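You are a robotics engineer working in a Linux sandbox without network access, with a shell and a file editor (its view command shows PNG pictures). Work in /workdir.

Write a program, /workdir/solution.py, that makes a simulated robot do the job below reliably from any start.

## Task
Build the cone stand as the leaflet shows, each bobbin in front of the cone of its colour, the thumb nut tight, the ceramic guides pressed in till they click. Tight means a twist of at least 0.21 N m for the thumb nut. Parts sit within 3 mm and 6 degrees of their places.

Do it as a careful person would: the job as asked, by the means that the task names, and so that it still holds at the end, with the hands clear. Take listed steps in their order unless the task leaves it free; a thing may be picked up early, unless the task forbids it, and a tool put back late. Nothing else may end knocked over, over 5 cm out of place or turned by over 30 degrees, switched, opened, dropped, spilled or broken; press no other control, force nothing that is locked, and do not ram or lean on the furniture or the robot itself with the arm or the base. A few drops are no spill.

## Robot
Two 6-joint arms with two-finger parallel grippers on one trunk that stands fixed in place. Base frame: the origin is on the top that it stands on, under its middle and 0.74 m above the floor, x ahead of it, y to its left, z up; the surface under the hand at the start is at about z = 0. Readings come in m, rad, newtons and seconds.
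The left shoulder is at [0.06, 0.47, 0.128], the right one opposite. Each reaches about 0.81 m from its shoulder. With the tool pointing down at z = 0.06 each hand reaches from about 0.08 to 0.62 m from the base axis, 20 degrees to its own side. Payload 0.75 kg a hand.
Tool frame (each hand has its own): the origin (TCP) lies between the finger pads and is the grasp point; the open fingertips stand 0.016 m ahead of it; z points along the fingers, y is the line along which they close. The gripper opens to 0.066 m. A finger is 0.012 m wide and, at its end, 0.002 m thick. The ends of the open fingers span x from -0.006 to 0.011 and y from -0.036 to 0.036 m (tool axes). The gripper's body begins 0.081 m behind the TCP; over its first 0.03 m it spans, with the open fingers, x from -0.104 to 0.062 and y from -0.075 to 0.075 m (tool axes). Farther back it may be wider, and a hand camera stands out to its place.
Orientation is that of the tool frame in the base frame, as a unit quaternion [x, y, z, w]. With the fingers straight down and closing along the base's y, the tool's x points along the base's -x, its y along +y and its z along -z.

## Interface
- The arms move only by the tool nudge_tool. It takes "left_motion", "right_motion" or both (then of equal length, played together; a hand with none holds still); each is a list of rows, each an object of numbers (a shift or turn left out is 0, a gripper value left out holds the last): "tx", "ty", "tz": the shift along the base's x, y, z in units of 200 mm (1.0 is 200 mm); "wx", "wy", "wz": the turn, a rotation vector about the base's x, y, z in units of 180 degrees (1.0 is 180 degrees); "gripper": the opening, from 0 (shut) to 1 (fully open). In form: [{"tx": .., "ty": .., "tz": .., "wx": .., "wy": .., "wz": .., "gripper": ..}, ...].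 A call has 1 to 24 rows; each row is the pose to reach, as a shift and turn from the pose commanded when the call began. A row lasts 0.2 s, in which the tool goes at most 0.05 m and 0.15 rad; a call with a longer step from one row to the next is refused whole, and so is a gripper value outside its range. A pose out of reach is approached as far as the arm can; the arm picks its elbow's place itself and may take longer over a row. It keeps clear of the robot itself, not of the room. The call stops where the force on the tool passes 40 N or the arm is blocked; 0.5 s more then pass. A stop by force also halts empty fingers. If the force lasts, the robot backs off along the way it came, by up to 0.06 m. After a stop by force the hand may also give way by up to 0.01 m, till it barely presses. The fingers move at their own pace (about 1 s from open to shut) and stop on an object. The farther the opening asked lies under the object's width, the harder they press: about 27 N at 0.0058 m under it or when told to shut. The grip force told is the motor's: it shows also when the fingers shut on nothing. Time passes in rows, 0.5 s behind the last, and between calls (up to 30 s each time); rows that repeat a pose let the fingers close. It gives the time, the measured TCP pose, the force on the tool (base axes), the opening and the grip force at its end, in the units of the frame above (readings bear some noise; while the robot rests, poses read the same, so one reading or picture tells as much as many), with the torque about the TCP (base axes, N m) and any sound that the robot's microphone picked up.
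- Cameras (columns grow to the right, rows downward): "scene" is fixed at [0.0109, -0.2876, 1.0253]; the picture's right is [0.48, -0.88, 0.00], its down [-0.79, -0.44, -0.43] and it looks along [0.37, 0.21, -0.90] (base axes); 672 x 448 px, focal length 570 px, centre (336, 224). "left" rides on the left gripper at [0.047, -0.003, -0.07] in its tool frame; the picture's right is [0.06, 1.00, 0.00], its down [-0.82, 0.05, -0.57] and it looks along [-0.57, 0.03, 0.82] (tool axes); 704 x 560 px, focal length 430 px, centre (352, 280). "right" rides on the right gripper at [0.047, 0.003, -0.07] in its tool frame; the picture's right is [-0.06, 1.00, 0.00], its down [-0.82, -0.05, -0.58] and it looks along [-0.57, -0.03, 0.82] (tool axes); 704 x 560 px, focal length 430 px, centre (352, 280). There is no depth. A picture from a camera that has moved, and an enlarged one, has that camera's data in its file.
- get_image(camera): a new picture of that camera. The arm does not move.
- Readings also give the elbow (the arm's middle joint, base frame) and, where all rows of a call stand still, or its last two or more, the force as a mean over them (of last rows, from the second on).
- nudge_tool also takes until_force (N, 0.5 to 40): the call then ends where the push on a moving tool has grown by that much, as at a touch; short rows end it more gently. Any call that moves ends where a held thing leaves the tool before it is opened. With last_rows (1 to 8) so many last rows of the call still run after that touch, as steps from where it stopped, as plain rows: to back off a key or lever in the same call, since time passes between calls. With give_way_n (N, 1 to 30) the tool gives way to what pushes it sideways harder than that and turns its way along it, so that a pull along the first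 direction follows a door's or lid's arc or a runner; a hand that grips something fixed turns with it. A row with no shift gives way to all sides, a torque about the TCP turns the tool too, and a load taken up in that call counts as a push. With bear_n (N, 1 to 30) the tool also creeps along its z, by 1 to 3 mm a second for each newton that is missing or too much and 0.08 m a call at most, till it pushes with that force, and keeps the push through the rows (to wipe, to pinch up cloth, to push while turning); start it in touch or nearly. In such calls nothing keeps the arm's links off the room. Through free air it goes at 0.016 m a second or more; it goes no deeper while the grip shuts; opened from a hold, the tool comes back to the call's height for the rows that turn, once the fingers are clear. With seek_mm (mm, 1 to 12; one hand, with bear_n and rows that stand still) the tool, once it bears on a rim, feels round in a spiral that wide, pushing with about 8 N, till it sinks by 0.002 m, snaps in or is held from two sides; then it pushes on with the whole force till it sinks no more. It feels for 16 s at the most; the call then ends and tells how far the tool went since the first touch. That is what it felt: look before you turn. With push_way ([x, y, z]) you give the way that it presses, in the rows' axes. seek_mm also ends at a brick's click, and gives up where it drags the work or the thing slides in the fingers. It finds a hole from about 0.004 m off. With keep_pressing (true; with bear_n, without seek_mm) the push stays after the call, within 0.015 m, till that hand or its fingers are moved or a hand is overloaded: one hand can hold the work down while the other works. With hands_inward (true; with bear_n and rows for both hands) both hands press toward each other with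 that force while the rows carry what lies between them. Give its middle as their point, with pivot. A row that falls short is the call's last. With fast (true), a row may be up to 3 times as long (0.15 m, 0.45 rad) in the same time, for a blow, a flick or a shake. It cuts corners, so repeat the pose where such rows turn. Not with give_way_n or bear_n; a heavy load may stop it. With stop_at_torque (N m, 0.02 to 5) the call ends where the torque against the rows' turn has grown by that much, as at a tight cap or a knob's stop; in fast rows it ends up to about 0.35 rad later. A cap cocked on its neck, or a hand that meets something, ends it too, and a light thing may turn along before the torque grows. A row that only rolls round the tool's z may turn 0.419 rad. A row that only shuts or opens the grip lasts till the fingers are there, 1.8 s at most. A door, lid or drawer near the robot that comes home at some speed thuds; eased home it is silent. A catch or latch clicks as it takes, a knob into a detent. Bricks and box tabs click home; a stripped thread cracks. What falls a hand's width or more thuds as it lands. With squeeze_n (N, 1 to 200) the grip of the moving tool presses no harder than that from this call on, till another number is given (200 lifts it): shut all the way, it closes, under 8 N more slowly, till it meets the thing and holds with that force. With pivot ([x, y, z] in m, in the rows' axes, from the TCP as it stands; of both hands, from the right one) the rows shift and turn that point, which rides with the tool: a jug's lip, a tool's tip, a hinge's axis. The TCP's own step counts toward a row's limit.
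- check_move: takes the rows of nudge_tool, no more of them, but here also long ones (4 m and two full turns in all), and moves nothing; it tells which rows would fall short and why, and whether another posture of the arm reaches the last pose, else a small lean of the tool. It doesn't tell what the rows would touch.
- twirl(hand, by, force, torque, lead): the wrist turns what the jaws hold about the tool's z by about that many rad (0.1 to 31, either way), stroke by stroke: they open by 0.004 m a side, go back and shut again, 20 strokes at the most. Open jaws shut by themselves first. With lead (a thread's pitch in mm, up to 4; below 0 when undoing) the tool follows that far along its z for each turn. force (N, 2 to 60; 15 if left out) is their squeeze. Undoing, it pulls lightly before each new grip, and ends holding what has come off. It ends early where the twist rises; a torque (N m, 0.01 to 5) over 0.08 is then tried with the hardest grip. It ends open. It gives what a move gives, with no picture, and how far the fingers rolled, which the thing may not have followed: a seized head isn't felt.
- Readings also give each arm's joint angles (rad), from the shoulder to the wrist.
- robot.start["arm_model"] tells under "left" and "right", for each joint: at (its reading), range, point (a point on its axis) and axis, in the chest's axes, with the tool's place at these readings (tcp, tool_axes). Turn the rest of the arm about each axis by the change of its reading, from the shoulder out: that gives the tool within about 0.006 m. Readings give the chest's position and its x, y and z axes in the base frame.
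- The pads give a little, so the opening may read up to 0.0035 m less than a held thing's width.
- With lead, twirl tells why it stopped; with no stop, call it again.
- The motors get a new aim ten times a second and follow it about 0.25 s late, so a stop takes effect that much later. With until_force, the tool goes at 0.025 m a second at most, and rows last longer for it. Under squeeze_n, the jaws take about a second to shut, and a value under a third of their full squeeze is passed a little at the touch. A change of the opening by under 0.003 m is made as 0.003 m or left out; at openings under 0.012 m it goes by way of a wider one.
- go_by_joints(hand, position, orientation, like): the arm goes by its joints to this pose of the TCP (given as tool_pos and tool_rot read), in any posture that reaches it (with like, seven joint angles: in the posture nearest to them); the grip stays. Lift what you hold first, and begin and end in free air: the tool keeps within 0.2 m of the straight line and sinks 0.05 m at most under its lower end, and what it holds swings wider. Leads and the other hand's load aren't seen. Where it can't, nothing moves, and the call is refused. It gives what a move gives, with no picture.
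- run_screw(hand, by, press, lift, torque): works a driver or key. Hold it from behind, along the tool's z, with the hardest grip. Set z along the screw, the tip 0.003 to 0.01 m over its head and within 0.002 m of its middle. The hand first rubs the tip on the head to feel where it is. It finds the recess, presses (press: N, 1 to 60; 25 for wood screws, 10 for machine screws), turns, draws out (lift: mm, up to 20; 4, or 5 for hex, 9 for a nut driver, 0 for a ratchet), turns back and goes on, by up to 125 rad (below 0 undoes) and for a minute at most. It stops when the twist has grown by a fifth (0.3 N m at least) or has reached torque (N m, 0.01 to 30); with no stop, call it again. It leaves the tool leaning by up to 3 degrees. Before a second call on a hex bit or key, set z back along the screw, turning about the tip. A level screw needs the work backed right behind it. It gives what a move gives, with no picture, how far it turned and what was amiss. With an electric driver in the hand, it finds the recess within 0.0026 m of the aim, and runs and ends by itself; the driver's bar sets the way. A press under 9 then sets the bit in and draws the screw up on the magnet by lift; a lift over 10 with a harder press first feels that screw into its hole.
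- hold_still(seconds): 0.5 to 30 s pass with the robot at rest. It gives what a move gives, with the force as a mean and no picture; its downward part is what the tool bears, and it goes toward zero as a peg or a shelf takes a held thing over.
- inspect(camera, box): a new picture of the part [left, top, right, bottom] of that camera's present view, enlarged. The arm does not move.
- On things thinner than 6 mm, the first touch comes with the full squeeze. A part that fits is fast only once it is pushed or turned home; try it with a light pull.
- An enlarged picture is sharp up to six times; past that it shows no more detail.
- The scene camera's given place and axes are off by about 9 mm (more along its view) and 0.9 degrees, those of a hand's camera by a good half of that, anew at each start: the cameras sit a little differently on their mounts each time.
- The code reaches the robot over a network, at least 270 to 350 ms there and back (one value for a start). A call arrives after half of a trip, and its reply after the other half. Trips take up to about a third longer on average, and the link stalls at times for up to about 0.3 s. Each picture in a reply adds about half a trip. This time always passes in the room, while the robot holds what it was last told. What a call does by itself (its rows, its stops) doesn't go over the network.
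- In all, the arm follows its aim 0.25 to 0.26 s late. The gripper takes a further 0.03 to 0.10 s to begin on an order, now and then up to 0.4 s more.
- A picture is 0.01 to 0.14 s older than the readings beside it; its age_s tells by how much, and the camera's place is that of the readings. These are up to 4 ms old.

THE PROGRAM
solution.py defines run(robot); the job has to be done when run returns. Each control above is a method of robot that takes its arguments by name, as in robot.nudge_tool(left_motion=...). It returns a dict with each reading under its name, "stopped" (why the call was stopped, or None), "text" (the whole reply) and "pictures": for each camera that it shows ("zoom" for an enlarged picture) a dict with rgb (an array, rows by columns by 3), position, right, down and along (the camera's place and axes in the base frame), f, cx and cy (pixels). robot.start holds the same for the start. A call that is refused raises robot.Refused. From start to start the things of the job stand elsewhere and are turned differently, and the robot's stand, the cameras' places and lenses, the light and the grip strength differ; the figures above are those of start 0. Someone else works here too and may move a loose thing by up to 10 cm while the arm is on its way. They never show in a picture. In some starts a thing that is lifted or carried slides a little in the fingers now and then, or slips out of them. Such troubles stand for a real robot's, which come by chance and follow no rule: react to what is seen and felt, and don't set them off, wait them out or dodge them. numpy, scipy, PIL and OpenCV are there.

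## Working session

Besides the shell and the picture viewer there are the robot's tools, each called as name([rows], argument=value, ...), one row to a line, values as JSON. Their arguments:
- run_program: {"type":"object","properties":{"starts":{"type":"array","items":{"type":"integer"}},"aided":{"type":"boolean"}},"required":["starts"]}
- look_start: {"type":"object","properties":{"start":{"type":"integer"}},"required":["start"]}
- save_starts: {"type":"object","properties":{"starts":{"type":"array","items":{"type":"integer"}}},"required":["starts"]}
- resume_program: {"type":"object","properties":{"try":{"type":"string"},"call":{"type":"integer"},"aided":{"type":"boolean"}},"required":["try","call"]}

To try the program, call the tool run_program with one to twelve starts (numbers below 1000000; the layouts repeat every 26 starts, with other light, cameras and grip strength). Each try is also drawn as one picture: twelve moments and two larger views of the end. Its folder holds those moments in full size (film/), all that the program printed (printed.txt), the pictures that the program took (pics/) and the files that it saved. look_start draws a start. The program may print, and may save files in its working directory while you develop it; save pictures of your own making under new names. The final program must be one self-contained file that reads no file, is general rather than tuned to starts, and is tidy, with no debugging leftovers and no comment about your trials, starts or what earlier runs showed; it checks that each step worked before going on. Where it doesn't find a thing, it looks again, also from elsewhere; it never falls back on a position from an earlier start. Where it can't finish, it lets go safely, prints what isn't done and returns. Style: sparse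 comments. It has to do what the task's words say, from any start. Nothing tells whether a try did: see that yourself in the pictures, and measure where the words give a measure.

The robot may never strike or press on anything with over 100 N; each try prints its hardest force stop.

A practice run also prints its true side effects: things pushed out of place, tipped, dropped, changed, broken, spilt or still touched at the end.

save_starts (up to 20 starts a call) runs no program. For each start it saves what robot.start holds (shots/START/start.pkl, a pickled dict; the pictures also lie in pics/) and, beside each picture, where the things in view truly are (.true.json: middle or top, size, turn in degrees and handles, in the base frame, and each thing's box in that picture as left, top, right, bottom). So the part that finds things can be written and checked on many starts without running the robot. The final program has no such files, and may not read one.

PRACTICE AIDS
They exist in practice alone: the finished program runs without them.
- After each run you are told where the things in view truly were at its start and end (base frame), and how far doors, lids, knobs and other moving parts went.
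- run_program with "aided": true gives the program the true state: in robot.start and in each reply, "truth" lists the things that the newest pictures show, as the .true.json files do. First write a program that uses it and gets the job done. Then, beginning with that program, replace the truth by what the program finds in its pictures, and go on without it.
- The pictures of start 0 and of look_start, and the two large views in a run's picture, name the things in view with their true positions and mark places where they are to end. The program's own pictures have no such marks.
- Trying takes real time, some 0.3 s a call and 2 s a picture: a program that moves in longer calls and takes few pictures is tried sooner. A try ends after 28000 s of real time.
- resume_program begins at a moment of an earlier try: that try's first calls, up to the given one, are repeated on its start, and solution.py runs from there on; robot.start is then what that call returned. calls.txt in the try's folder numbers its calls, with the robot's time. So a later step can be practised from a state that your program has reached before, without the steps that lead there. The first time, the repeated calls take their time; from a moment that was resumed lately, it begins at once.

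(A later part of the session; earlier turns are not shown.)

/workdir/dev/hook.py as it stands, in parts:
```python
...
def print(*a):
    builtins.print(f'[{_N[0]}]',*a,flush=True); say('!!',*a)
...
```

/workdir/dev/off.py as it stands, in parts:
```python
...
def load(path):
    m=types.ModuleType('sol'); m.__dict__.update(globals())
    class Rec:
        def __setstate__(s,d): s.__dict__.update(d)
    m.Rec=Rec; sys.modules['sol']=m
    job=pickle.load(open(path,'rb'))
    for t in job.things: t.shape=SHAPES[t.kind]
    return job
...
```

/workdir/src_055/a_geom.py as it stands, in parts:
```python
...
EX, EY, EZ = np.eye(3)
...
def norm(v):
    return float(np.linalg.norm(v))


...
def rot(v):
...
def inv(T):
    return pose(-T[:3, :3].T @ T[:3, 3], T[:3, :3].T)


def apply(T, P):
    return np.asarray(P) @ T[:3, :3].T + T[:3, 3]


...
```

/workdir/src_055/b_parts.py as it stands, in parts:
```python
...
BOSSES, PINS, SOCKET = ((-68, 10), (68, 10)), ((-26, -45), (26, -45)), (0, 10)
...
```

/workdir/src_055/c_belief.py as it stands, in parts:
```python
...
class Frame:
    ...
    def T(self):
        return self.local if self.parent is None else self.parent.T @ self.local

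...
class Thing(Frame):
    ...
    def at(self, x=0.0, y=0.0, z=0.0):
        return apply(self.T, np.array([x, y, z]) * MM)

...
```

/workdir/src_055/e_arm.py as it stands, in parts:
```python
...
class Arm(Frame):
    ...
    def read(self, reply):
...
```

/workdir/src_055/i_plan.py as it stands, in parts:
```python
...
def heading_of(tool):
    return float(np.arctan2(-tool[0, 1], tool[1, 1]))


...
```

View /workdir/v/b.png

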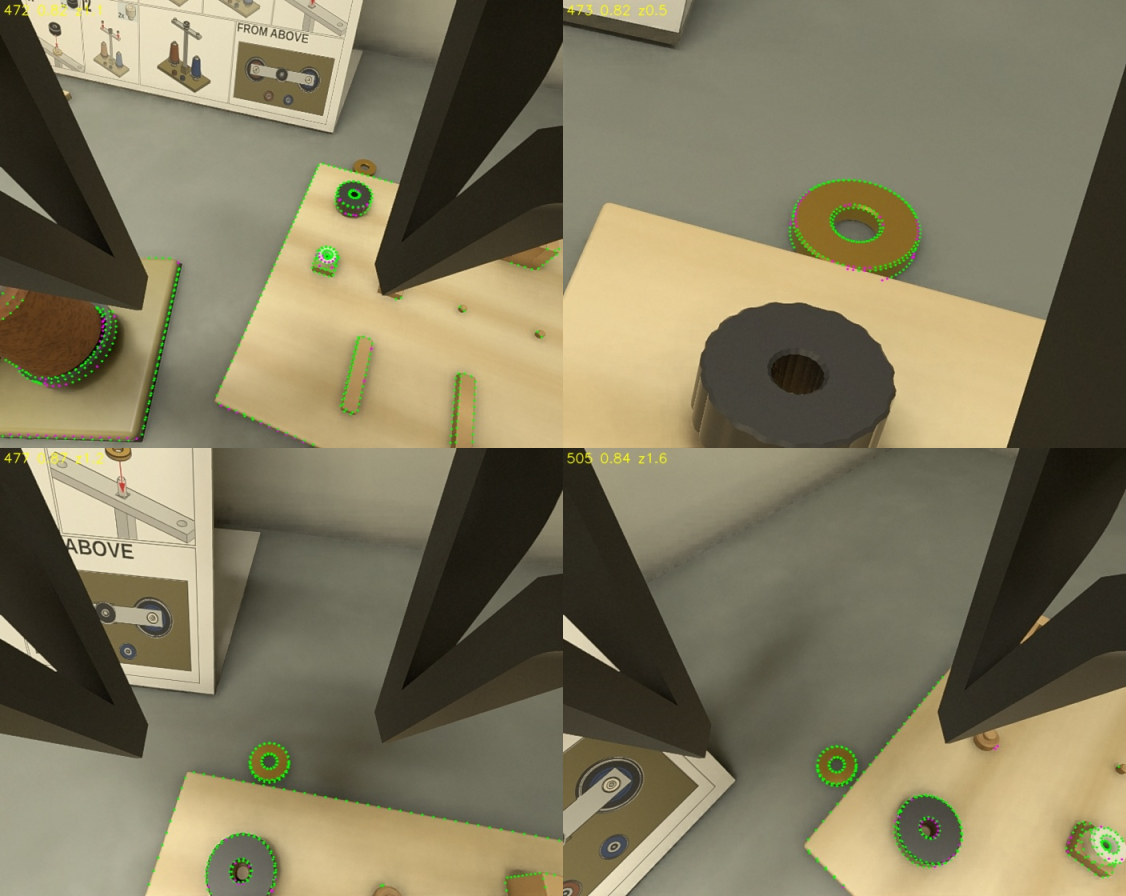

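View /workdir/v/a.png

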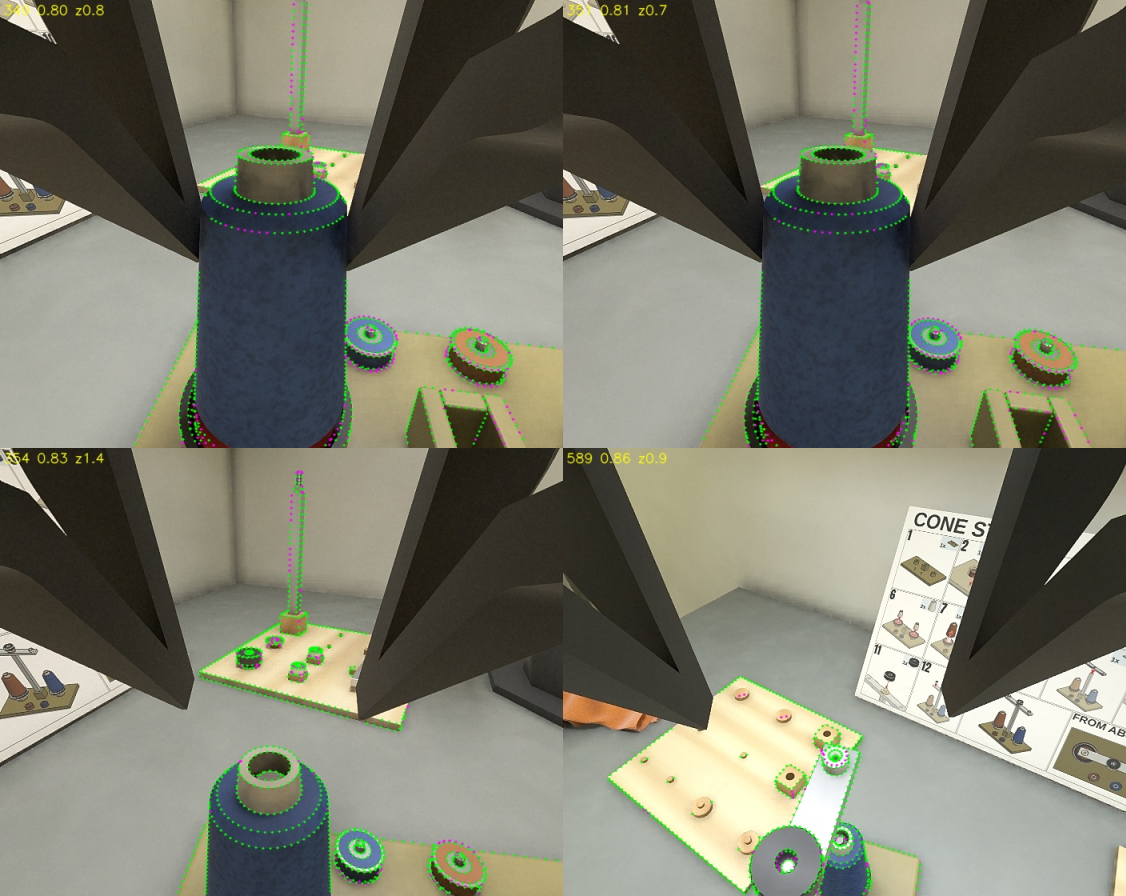

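```bash
cd /workdir; cat > dev/cones.py <<'EOF'
exec(open('/workdir/dev/off.py').read())
import re
for d in sorted(sum((glob.glob(f'/workdir/runs/{r}_*') for r in sys.argv[1:]),[])):
    e=glob.glob(f'{d}/ck/*_end.pkl')
    if not e: continue
    E=load(e[0]); out=[]
    for s,n in ((0,'cone1'),(1,'mast0')):
        J=load(glob.glob(f'{d}/ck/*_{n}.pkl')[0]); nom=np.r_[BOSSES[s],42]
        f=lambda J:(inv(J.base.T)@J.placed['cone',s].T)[:3,3]*1e3-nom
        A=J.left; H=rot(EZ*heading_of(A.tool)).T@J.base.T[:3,:3]
        m=apply(inv(E.base.T),E.placed['cone',s].at(z=41))*1e3-nom
        out.append(f'{np.round(H@f(J),1)} -> {np.round(H@f(E),1)} |{norm(m[:2]):.1f}|')
    print(d[-3:],*out,sep='   ')
EOF
OMP_NUM_THREADS=1 python3 dev/cones.py 052 055
```

```text
262   [-0.1 -0.3  0.6] -> [ 0.1 -0.3  0.3] |0.3|   [ 0.4 -0.2  0.8] -> [ 1.  -0.5  0.2] |1.0|
265   [-0.3 -0.   0.7] -> [-0.   0.   0.2] |0.1|   [-0.2  0.1  0.3] -> [ 0.  -0.2  0.2] |0.3|
266   [ 0.1 -0.8  0.4] -> [ 0.4 -0.7  0.3] |0.8|   [ 1.2 -0.3  0.6] -> [ 1.3 -0.5  0.3] |1.4|
267   [-0.3  1.   0.7] -> [0.2 0.7 0.5] |0.7|   [0.4 0.7 1.1] -> [0.4 0.9 0.3] |1.0|
268   [ 0.1 -0.7  1. ] -> [ 0.4 -0.8  0.3] |1.0|   [0.4 0.6 0.7] -> [0.3 0.2 0.3] |0.2|
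271   [0.3 1.  1. ] -> [0.5 1.1 0.4] |1.3|   [0.2 1.  0.8] -> [0.6 1.  0.3] |1.1|
272   [-0.5  0.5  0.4] -> [-0.6  0.4  0.4] |0.7|   [-0.1  0.7  0.7] -> [0.3 0.8 0.3] |0.8|
275   [0.3 1.3 0.9] -> [0.6 1.4 0.2] |1.6|   [-0.4  0.   0.8] -> [ 0.1 -0.7  0.2] |0.5|
276   [ 0.7 -0.4  0.9] -> [ 0.9 -0.6  0.7] |1.1|   [-0.3 -0.2  0.7] -> [-0.2  0.   0.4] |0.2|
279   [-0.4  0.3  0.9] -> [-0.6  0.2  0.2] |0.6|   [-0.   0.3  1. ] -> [0.3 0.  0.5] |0.3|
282   [ 0.3 -0.4  0.8] -> [ 0.4 -0.9  0.7] |1.0|   [-0.1 -0.1  0.9] -> [ 0.4 -0.1  0.5] |0.3|
284   [0.3 0.7 0.6] -> [0.8 0.3 0.2] |0.8|   [ 0.7 -0.2  0.7] -> [ 1.  -0.   0.3] |0.9|
286   [-0.7 -0.9  0.4] -> [-0.7 -0.9  0.1] |1.1|   [0.8 1.  0.3] -> [1.  1.  0.1] |1.3|
287   [0.1 0.5 0.7] -> [0.3 0.1 0.7] |0.3|   [-0.8  1.4  0.8] -> [-0.6  1.3  0.4] |1.5|
289   [ 0.6 -0.2  0.9] -> [ 0.8 -0.5  0.3] |0.8|   [ 0.4 -0.4  0.8] -> [ 0.8 -0.5  0.5] |0.8|
290   [0.6 0.  0.7] -> [1.2 0.  0.4] |1.3|   [ 1.5 -0.2  0.7] -> [ 2.3 -0.2  0.3] |2.3|
295   [ 0.2 -0.1  0.9] -> [ 0.1 -0.5  0.4] |0.4|   [0.3 1.  0.7] -> [0.4 1.  0.2] |1.0|
296   [-0.4 -1.6  0.9] -> [-0.6 -1.6  0.1] |1.7|   [-0.  -1.   0.2] -> [-0.1 -1.3  0. ] |1.3|
299   [-0.2 -0.   0.6] -> [-0.2 -0.2  0.6] |0.3|   [ 0.8 -0.9  0.6] -> [ 0.9 -0.7  0.2] |1.2|
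300   [0.2 0.4 0.6] -> [0.5 0.5 0.3] |0.7|   [0.5 0.2 0.9] -> [1.2 0.  0.2] |1.2|
303   [0.5 0.4 0.4] -> [0.3 0.4 0.1] |0.4|   [ 0.1 -0.7  0.8] -> [ 0.5 -0.7  0.6] |0.8|
304   [0.9 0.3 1.1] -> [1.5 0.1 0.7] |1.4|   [0.8 0.  1.2] -> [1.2 0.2 0.6] |1.2|
309   [1.3 0.1 0.7] -> [1.5 0.3 0.1] |1.7|   [0.5 0.9 0.5] -> [1.1 0.6 0.1] |1.3|
```

```bash
cd /workdir && ls && wc -l src/*.py
```

```text
dev
old
pics
runs
shots
solution.py
src
src_024
src_025
src_027
src_032
src_035
src_036
src_042
src_051
src_052
src_055
start0
v
   288 src/a_geom.py
   134 src/b_parts.py
   105 src/c_belief.py
   293 src/d_vision.py
   287 src/e_arm.py
   155 src/f_eyes.py
   173 src/g_hands.py
   269 src/h_find.py
   180 src/i_plan.py
   309 src/j_handle.py
   366 src/k_job.py
  2559 total
```

```bash
cd /workdir && cat src/g_hands.py src/i_plan.py
```

```text
# ---------------------------------------------------------------- moving about

def raised(T, height):
    return pose(EZ * height) @ T


class Hands(Eyes):
    """Finds free ways for the hands and what they hold."""

    REST_LEVEL = 0.26

    def __init__(self, robot):
        super().__init__(robot)
        self.pole = unit(np.array(robot.start['pictures']['scene']['position']) - 0.08 * EZ)
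        self.aimed, self.barred = np.eye(4), []

    def fixed_room(self, P):
        """How far each point is from the camera's pole and the feet of the robot."""
        up = P - 0.08 * EZ
        over2 = np.maximum(up[:, 2], 0) ** 2
        pole = np.sqrt(np.einsum('ij,ij->i', up, up) - np.maximum(up @ self.pole, 0) ** 2 + 1e-9) - 0.03
        foot = np.sqrt(P[:, 0] ** 2 + P[:, 1] ** 2 + over2) - 0.05
        x, y, _ = self.left.shoulder
        feet = np.sqrt((P[:, 0] - x) ** 2 + (np.abs(P[:, 1]) - y) ** 2 + over2) - 0.11
        return np.minimum(np.minimum(pole, foot), feet)

    def leaflet_room(self, P):
        """The leaflet is taken to lean just behind the farthest thing that has been found."""
        return (self.back - P[:, 0]) * np.cos(27 * DEG) + P[:, 2] * np.sin(27 * DEG)

    def level_at(self, x, y):
        for thing, top in [(self.base, PLATE_TOP)] + [(tray, TRAY_TOP) for tray in self.trays.values()]:
            if thing.known and (np.abs(apply(inv(thing.T), (x, y, 0))[:2]) < thing.shape.high[:2]).all():
                return thing.T[2, 3] + top * MM
        return 0.0

    def ill_luck(self, T):
        """How often the hand has had trouble when it came this way."""
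        return sum(norm(T[:2, 3] - B[:2, 3]) < 0.03 and np.trace(T[:3, :3].T @ B[:3, :3]) > 2.85 for B in self.barred)

    def room(self, P, margin=0.0, ignore=()):
        """How far points keep from the fixed and the known things, beyond a margin; 30 mm at the most."""
        margin = margin + np.zeros(len(P))
        open_air = P[:, 2] if 'leaflet' in ignore else np.minimum(P[:, 2], self.leaflet_room(P))
        least = min(0.03, (np.minimum(self.fixed_room(P), open_air) - margin).min())
        columns = np.ascontiguousarray(P.T)
        low, high, widest = columns.min(1), columns.max(1), margin.max()
        for thing in self.known():
            T, shape = thing.T, thing.shape
            middle = T[:3, :3] @ shape.centre + T[:3, 3]
            if thing not in ignore and np.maximum(low - middle, middle - high).max() - shape.radius - widest < least:
                local = T[:3, :3].T @ (columns - T[:3, 3:])
                near = np.maximum(shape.low[:, None] - local, local - shape.high[:, None]).max(0) - margin < least
                if near.any():
                    least = min(least, (shape.distance(local.T[near]) - margin[near]).min())
        return least

    def hand_room(self, arm, T, opening, ignore=(), q=None):
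        P, margin = hand_points(opening)
        P = apply(T, P)
        if q is not None:
            joints = arm.chain(q)[1]
            P = np.vstack([P, np.linspace(joints[2], T[:3, 3] - 0.2 * T[:3, 2], 10)])
            margin = np.r_[margin, np.full(10, 0.045)]
        return self.room(P, margin, (*ignore, arm.load))

    def way_room(self, arm, q, opening):
        T = arm.tool_at(q)
        room = self.hand_room(arm, T, opening, q=q)
        if arm.load:
            room = min(room, self.room(apply(T @ arm.load.local, arm.load.shape.skin), ignore=[arm.load]))
        return room

    def slide_room(self, arm, q):
        """The room that the load would have after a long slide between the fingers."""
        T = arm.tool_at(q)
        P = apply(T @ arm.load.local, arm.load.shape.skin)
        return self.room(P - EZ * np.clip(P[:, 2].max() - apply(T, TIP)[2], 0, 0.05), ignore=[arm.load])

    def lifted(self, arm, q, level):
        """A way straight up to a level, drawn in towards the shoulder where the arm is too short."""
        T = arm.tool_at(q)
        if level <= T[2, 3]:
            return [q]
        inwards = unit((arm.shoulder - T[:3, 3]) * (1, 1, 0))
        for pull in (0, 0.015, 0.03, 0.06, 0.1):
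            path = arm.line(pose(inwards * pull + EZ * (level - T[2, 3])) @ T, q)
            if path:
                return [q] + path
        return None

    def leg(self, arm, q, level, aside):
        path = self.lifted(arm, q, level)
        if path and any(aside):
            more = arm.line(pose(aside) @ arm.tool_at(path[-1]), path[-1])
            return more and path + path[-1:] + more
        return path

    def route(self, arm, goal, opening, wanted=0.016):
        """Up, across and down again, as low as leaves room; with a step aside where that is needed."""
        ends = [self.way_room(arm, q, opening) for q in (arm.q, goal)]
        best, lowest = (-1.0, None), min(arm.tool[2, 3], arm.tool_at(goal)[2, 3])
        inwards = np.sign(arm.shoulder[1])
        for aside, level in product(((0, 0, 0), (0.05, 0, 0), (0, 0.06 * inwards, 0), (-0.05, 0, 0)), np.arange(lowest, 0.37, 0.025)):
            up, down = self.leg(arm, arm.q, level, aside), self.leg(arm, goal, level, aside)
            if not up or not down:
                continue
            d = gap(arm.tool_at(down[-1]), arm.tool_at(up[-1]))
            n = int(max(1, np.ceil(norm(d[:3]) / 0.03), np.ceil(np.abs(down[-1] - up[-1]).max() / 0.11)))
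            across = list(np.linspace(up[-1], down[-1], n + 1)[1:])
            needs = [(q, min([wanted] + [ends[0] + 0.004 * (i + 1)] * (len(up) == 1) + [ends[1] + 0.004 * (n - i - 1)] * (len(down) == 1)))
                     for i, q in enumerate(across)]
            needs += [(q, min(end - MM, wanted / 2)) for leg, end in zip((up, down), ends) for q in leg[1:]]
            spare = min(0.1 * (self.slide_room(arm, q) - wanted / 2) for q in across) if arm.load else 1.0
            for q, need in needs:
                spare = min(spare, self.way_room(arm, q, opening) - need)
                if spare < best[0] + 0.1 * MM:
                    break
            else:
                best = spare, up[1:] + up[1:][-1:] + across + down[::-1][:-1] + down[:len(down) > 1]
                if spare > -0.1 * MM:
                    break
        if best[0] < -wanted / 2:
            raise NoWay(f'no free way for the {arm.name} hand')
        return best[1]

    def travel(self, arm, goal, opening=None):
        opening, q = None if arm.load else opening, arm.joints_for(goal)
        if q is None:
            raise NoWay(f'the {arm.name} arm cannot reach {np.round(goal[:3, 3], 3)}')
        self.aimed = goal
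        stopped = arm.follow(self.route(arm, q, max(arm.opening, opening or 0)), opening)
        if stopped:
            raise Trouble(f'the {arm.name} hand was stopped on its way: {stopped}')
        if np.abs(arm.q - q).max() > 0.15:
            self.lift(arm, 0.1)
            arm.swing(arm.joints_for(self.rest_pose(arm)))
            raise Trouble(f'the {arm.name} hand did not get where it was sent')

    def lift(self, arm, height, opening=None):
        for share in (1, 0.6, 0.3):
            path = self.lifted(arm, arm.q, arm.tool[2, 3] + share * height)
            if path:
                return arm.follow(path, opening)
        return None

    def rest_pose(self, arm):
        return pose(arm.shoulder * (1, 0.9, 0) + (0.17, 0, self.REST_LEVEL), hand_axes(0.0))

    def park(self, arm):
        if not arm.parked:
            self.travel(arm, self.rest_pose(arm), arm.FULL)
            arm.parked = True

    def use(self, arm):
        """Gets the other arm out of the way."""
        self.park(self.left if arm is self.right else self.right)

    def viewpoints(self, arm, target, distance):
        """Free poses from which the camera has the target well before it, the handiest first."""
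        poses, others = [], [Body(t.shape, t.T) for t in self.known() if not t.large and norm(t.middle - target) > 0.015]
        for turn in np.array([0, -30, 30, -60, 60, -90, 90]) * DEG:
            for tilt in np.array([0, 15, 30]) * DEG:
                R = hand_axes(0.6 * arm.bearing(target) + turn, tilt)
                eye = target - R @ (-np.sin(20 * DEG), 0, np.cos(20 * DEG)) * distance
                T = pose(eye - R @ arm.camera.local[:3, 3], R)
                if 0.27 < arm.stretch(T) < 0.575 and T[0, 3] > 0.08:
                    hidden = first_hit(others, eye, (target - eye)[None])[0] < 0.95
                    poses.append((abs(turn) + 2 * tilt + 2 * hidden + self.ill_luck(T), T))
        for _, T in sorted(poses, key=lambda p: p[0]):
            q = arm.joints_for(T)
            if q is not None and self.way_room(arm, q, arm.FULL) > 0.02:
                yield T
# ---------------------------------------------------------------- choosing holds

def heading_of(tool):
    return float(np.arctan2(-tool[0, 1], tool[1, 1]))


def hold_on(part, R, upturned):
    """The tool's pose in the part's axes. The nut is held on the wrist's axis."""
    height = UPTURNED[part.kind] if upturned and part.kind in UPTURNED else HOLDS[part.kind][0]
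    return pose(EZ * height * MM - R @ (TIP * (part.kind != 'nut', 1, 1)), R)


class Seat:
    """Where a part goes on its parent. It meets the parent `entry` above that and is let go `drop` above; in mm."""

    def __init__(self, parent, x, y, z, entry, drop=0.0):
        self.parent, self.local = parent, pose(np.array([x, y, z]) * MM)
        self.entry, self.drop = entry * MM, drop * MM

    def at(self, height=0.0):
        return self.parent.T @ self.local @ pose(EZ * height)

    def offset(self, part):
        return apply(inv(self.at()), part.T[:3, 3])

    def turn(self, part):
        """By how much the part is turned in the seat, where that makes a difference."""
        period = HOLDS[part.kind][2] * DEG
        return wrap(yaw_of(inv(self.at()) @ part.T), period) if period else 0.0

    def has(self, part):
        lean = angle_between(part.axis, self.at()[:3, 2])
        offset = self.offset(part)
        return norm(offset) < 2.6 * MM and norm(offset[:2]) < 1.8 * MM and max(lean, abs(self.turn(part))) < 5.5 * DEG


class Spot:
    """A free place to lay a part down."""

    def __init__(self, T, drop=0.0):
        self.T, self.entry, self.drop = T, drop + 0.02, drop

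    def at(self, height=0.0):
        return raised(self.T, height)


class Planner(Finder):
    """Chooses how to hold things. A hold that leaves no room for error costs more than is fair."""

    FAIR = 3.5

    def rough_cost(self, arm, tool, rise):
        stretch = max(arm.stretch(tool), arm.stretch(raised(tool, rise)))
        if stretch > 0.588 or tool[2, 2] > -0.45 or abs(tool[2, 1]) > 0.55:
            return np.inf
        away = abs(wrap(heading_of(tool) - arm.bearing(tool[:3, 3])))
        return (0.5 * np.arccos(min(-tool[2, 2], 1)) + abs(tool[2, 1]) + 0.4 * away + 25 * max(stretch - 0.55, 0)
                + self.FAIR * (stretch > 0.582))

    def tight_cost(self, arm, thing, tool, rise, opening):
        """How cramped a grasp is; infinite where the hand can't get there and straight up from there."""
        body = self.room(apply(tool, BODY_POINTS), ignore=[thing])
        tips = self.room(apply(tool, hand_points(opening)[0][len(BODY_POINTS):]), ignore=[thing])
        q = arm.joints_for(tool) if body > 4 * MM and tips > -0.5 * MM else None
        if q is None or arm.joints_for(raised(tool, rise), q) is None:
            return np.inf
        if any(self.hand_room(arm, raised(tool, h), opening, [thing], q) < -0.5 * MM for h in spaced(0, rise, 0.025)):
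            return np.inf
        marginal = body < 8 * MM or q[4] < 0.4 or np.abs(arm.limits - q[:, None]).min() < 0.16
        return (0.3 * max(2 - tips / MM, 0) + 0.06 * max(25 - body / MM, 0) + self.FAIR * marginal + self.ill_luck(tool)
                + 3 * max(0.8 - q[4], 0) + 3 * max(q[4] - 2.0, 0) + 2 * max(abs(q[5]) - 2.6, 0))

    def cheapest(self, arm, thing, T, holds, rise, opening, bound=np.inf):
        """The cost and the best of these holds on a thing at T, if it beats the bound."""
        best = None
        for rough, hold in sorted(((self.rough_cost(arm, T @ h, rise), h) for h in holds), key=lambda c: c[0]):
            if rough >= bound:
                break
            cost = rough + self.tight_cost(arm, thing, T @ hold, rise, min(opening, arm.FULL))
            if cost < bound:
                bound, best = cost, hold
        return (np.inf if best is None else bound), best

    def holds_round(self, part, T, hold):
        """The holds that are the same as this one, as the part looks the same when turned."""
        period = HOLDS[part.kind][2]
        level = 0 if period else np.arctan2(T[2, 1], T[2, 0]) - np.arctan2(hold[1, 1], hold[0, 1]) + np.pi / 2
        return [flat_pose(0, 0, 0, level + a) @ hold for a in np.arange(0, 360, period or 15) * DEG]

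    def way_in(self, arm, part, hold, seat, bound=np.inf):
        T = seat.at(seat.drop)
        return self.cheapest(arm, part, T, self.holds_round(part, T, hold), seat.entry - seat.drop + 0.02,
                             (HOLDS[part.kind][1] + 6) * MM, bound)

    def plan(self, arm, part, T, seat, most):
        """A hold that serves both for taking the part at T and for seating it, or None."""
        leans = [angle_between(pose_[:3, 2], EZ) for pose_ in (T, seat.at())]
        tilts = np.arange(-172.5, 181, 7.5) * DEG
        seated = isinstance(seat, Seat)
        if seated and part.kind == 'nut':
            tilts = tilts[np.abs(tilts) < 10 * DEG]

        def awkward(tilt):
            """The nut is best turned upright, and the camera has to see a part from the side."""
            return seated * (8 * abs(tilt) if part.kind == 'nut' else np.clip(-5 * tilt, 0, 1))

        def least(tilt):
            return 0.5 * sum(abs(abs(tilt) - lean) for lean in leans) + awkward(tilt)

        rise = self.rise(part, T)
        for spare in (12, 7):
            bound, best = most, None
            for tilt in sorted(tilts, key=least):
                if least(tilt) >= bound or max(abs(abs(tilt) - lean) for lean in leans) > 63 * DEG:
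                    continue
                holds = self.holds_round(part, T, hold_on(part, hand_axes(0.0, tilt), T[2, 2] < -0.7))
                cost, hold = self.cheapest(arm, part, T, holds, rise, (HOLDS[part.kind][1] + spare) * MM, bound)
                if hold is not None:
                    cost += awkward(tilt)
                    cost += self.way_in(arm, part, hold, seat, bound - cost)[0]
                    if cost < bound:
                        bound, best = cost, (hold, spare * MM)
            if best:
                return best
        return None

    def rise(self, part, T):
        """How far the part has to be lifted to come free."""
        P = apply(T, part.shape.skin)
        return next((h for h in spaced(0.045, 0.125, 0.01) if self.room(P + EZ * h, ignore=[part]) > 0.008), 0.045)

    def places(self, arm, part):
        """Free places on the trays or the table with room for the part, the handiest first."""
        grid = [(x, y) for x in spaced(0.15, 0.42, 0.03) for y in spaced(-0.57, 0.33, 0.03)]
        size = min(norm(part.shape.high - part.shape.low) / 2 + 0.015, 0.06)
        disc = np.array([(r * np.cos(a), r * np.sin(a)) for r in spaced(0, size, 0.01) for a in spaced(0, 6, 0.4)])
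        given = []
        for place in sorted(np.array(grid), key=lambda p: abs(norm(p - arm.shoulder[:2]) - 0.36) + 0.1 * abs(p[1])):
            level = self.level_at(*place)
            if (all(norm(place - other) > 0.07 for other in given)
                    and self.room(np.c_[place + disc, np.full(len(disc), level + 3 * MM)], ignore=[part]) > 2.5 * MM
                    and all(abs(self.level_at(*p) - level) < MM for p in place + disc[-16:])):
                given.append(place)
                yield (*place, level)

    def standing(self, arm, part, place, drop=0.0):
        return [] if part.kind in SLENDER else [Spot(resting(part.shape, arm.bearing(place), 0, *place), drop)]

    def lying(self, arm, part, place, drop=0.0):
        poses = [resting(part.shape, arm.bearing(place) + turn * DEG, tilt * DEG, *place)
                 for tilt in TILTS.get(part.kind, ()) if 80 < tilt < 180 for turn in (180, 0, 90, -90)]
        return [Spot(T, drop) for T in poses if self.room(apply(raised(T, 0.008), part.shape.skin), ignore=[part]) > 0.007]

    def stopovers(self, part, seat, most):
        """Spots from which the part can go on: standing ones, then lying ones."""
        arm, upright = part.arm, []
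        for place in islice(self.places(arm, part), 4):
            for spot in self.standing(arm, part, place):
                if self.plan(arm, part, spot.T, seat, most):
                    upright.append(spot)
                    yield spot
        for place in islice(self.places(arm, part), 4 * (part.axis[2] < 0.7)):
            for spot in self.lying(arm, part, place)[:2]:
                if any(self.plan(arm, part, spot.T, goal, most) for goal in upright[:1] + [seat]):
                    yield spot

    def choose(self, part, seat, fussy):
        """The arm, hold and goal for the part's next trip: straight to its seat, or to a spot from which it can get there."""
        arms = sorted(self.arms, key=lambda arm: arm is not part.arm)
        for most in (self.FAIR, np.inf) if fussy else (np.inf,):
            for arm in arms[:1 if part.kind == 'nut' else 2]:
                plan = self.plan(arm, part, part.T, seat, most)
                if plan:
                    return arm, plan, seat
            for spot in self.stopovers(part, seat, most):
                for arm in arms:
                    plan = self.plan(arm, part, part.T, spot, most)
                    if plan:
                        return arm, plan, spot
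        raise NoWay(f'no hand can get at the {part.kind}')
```

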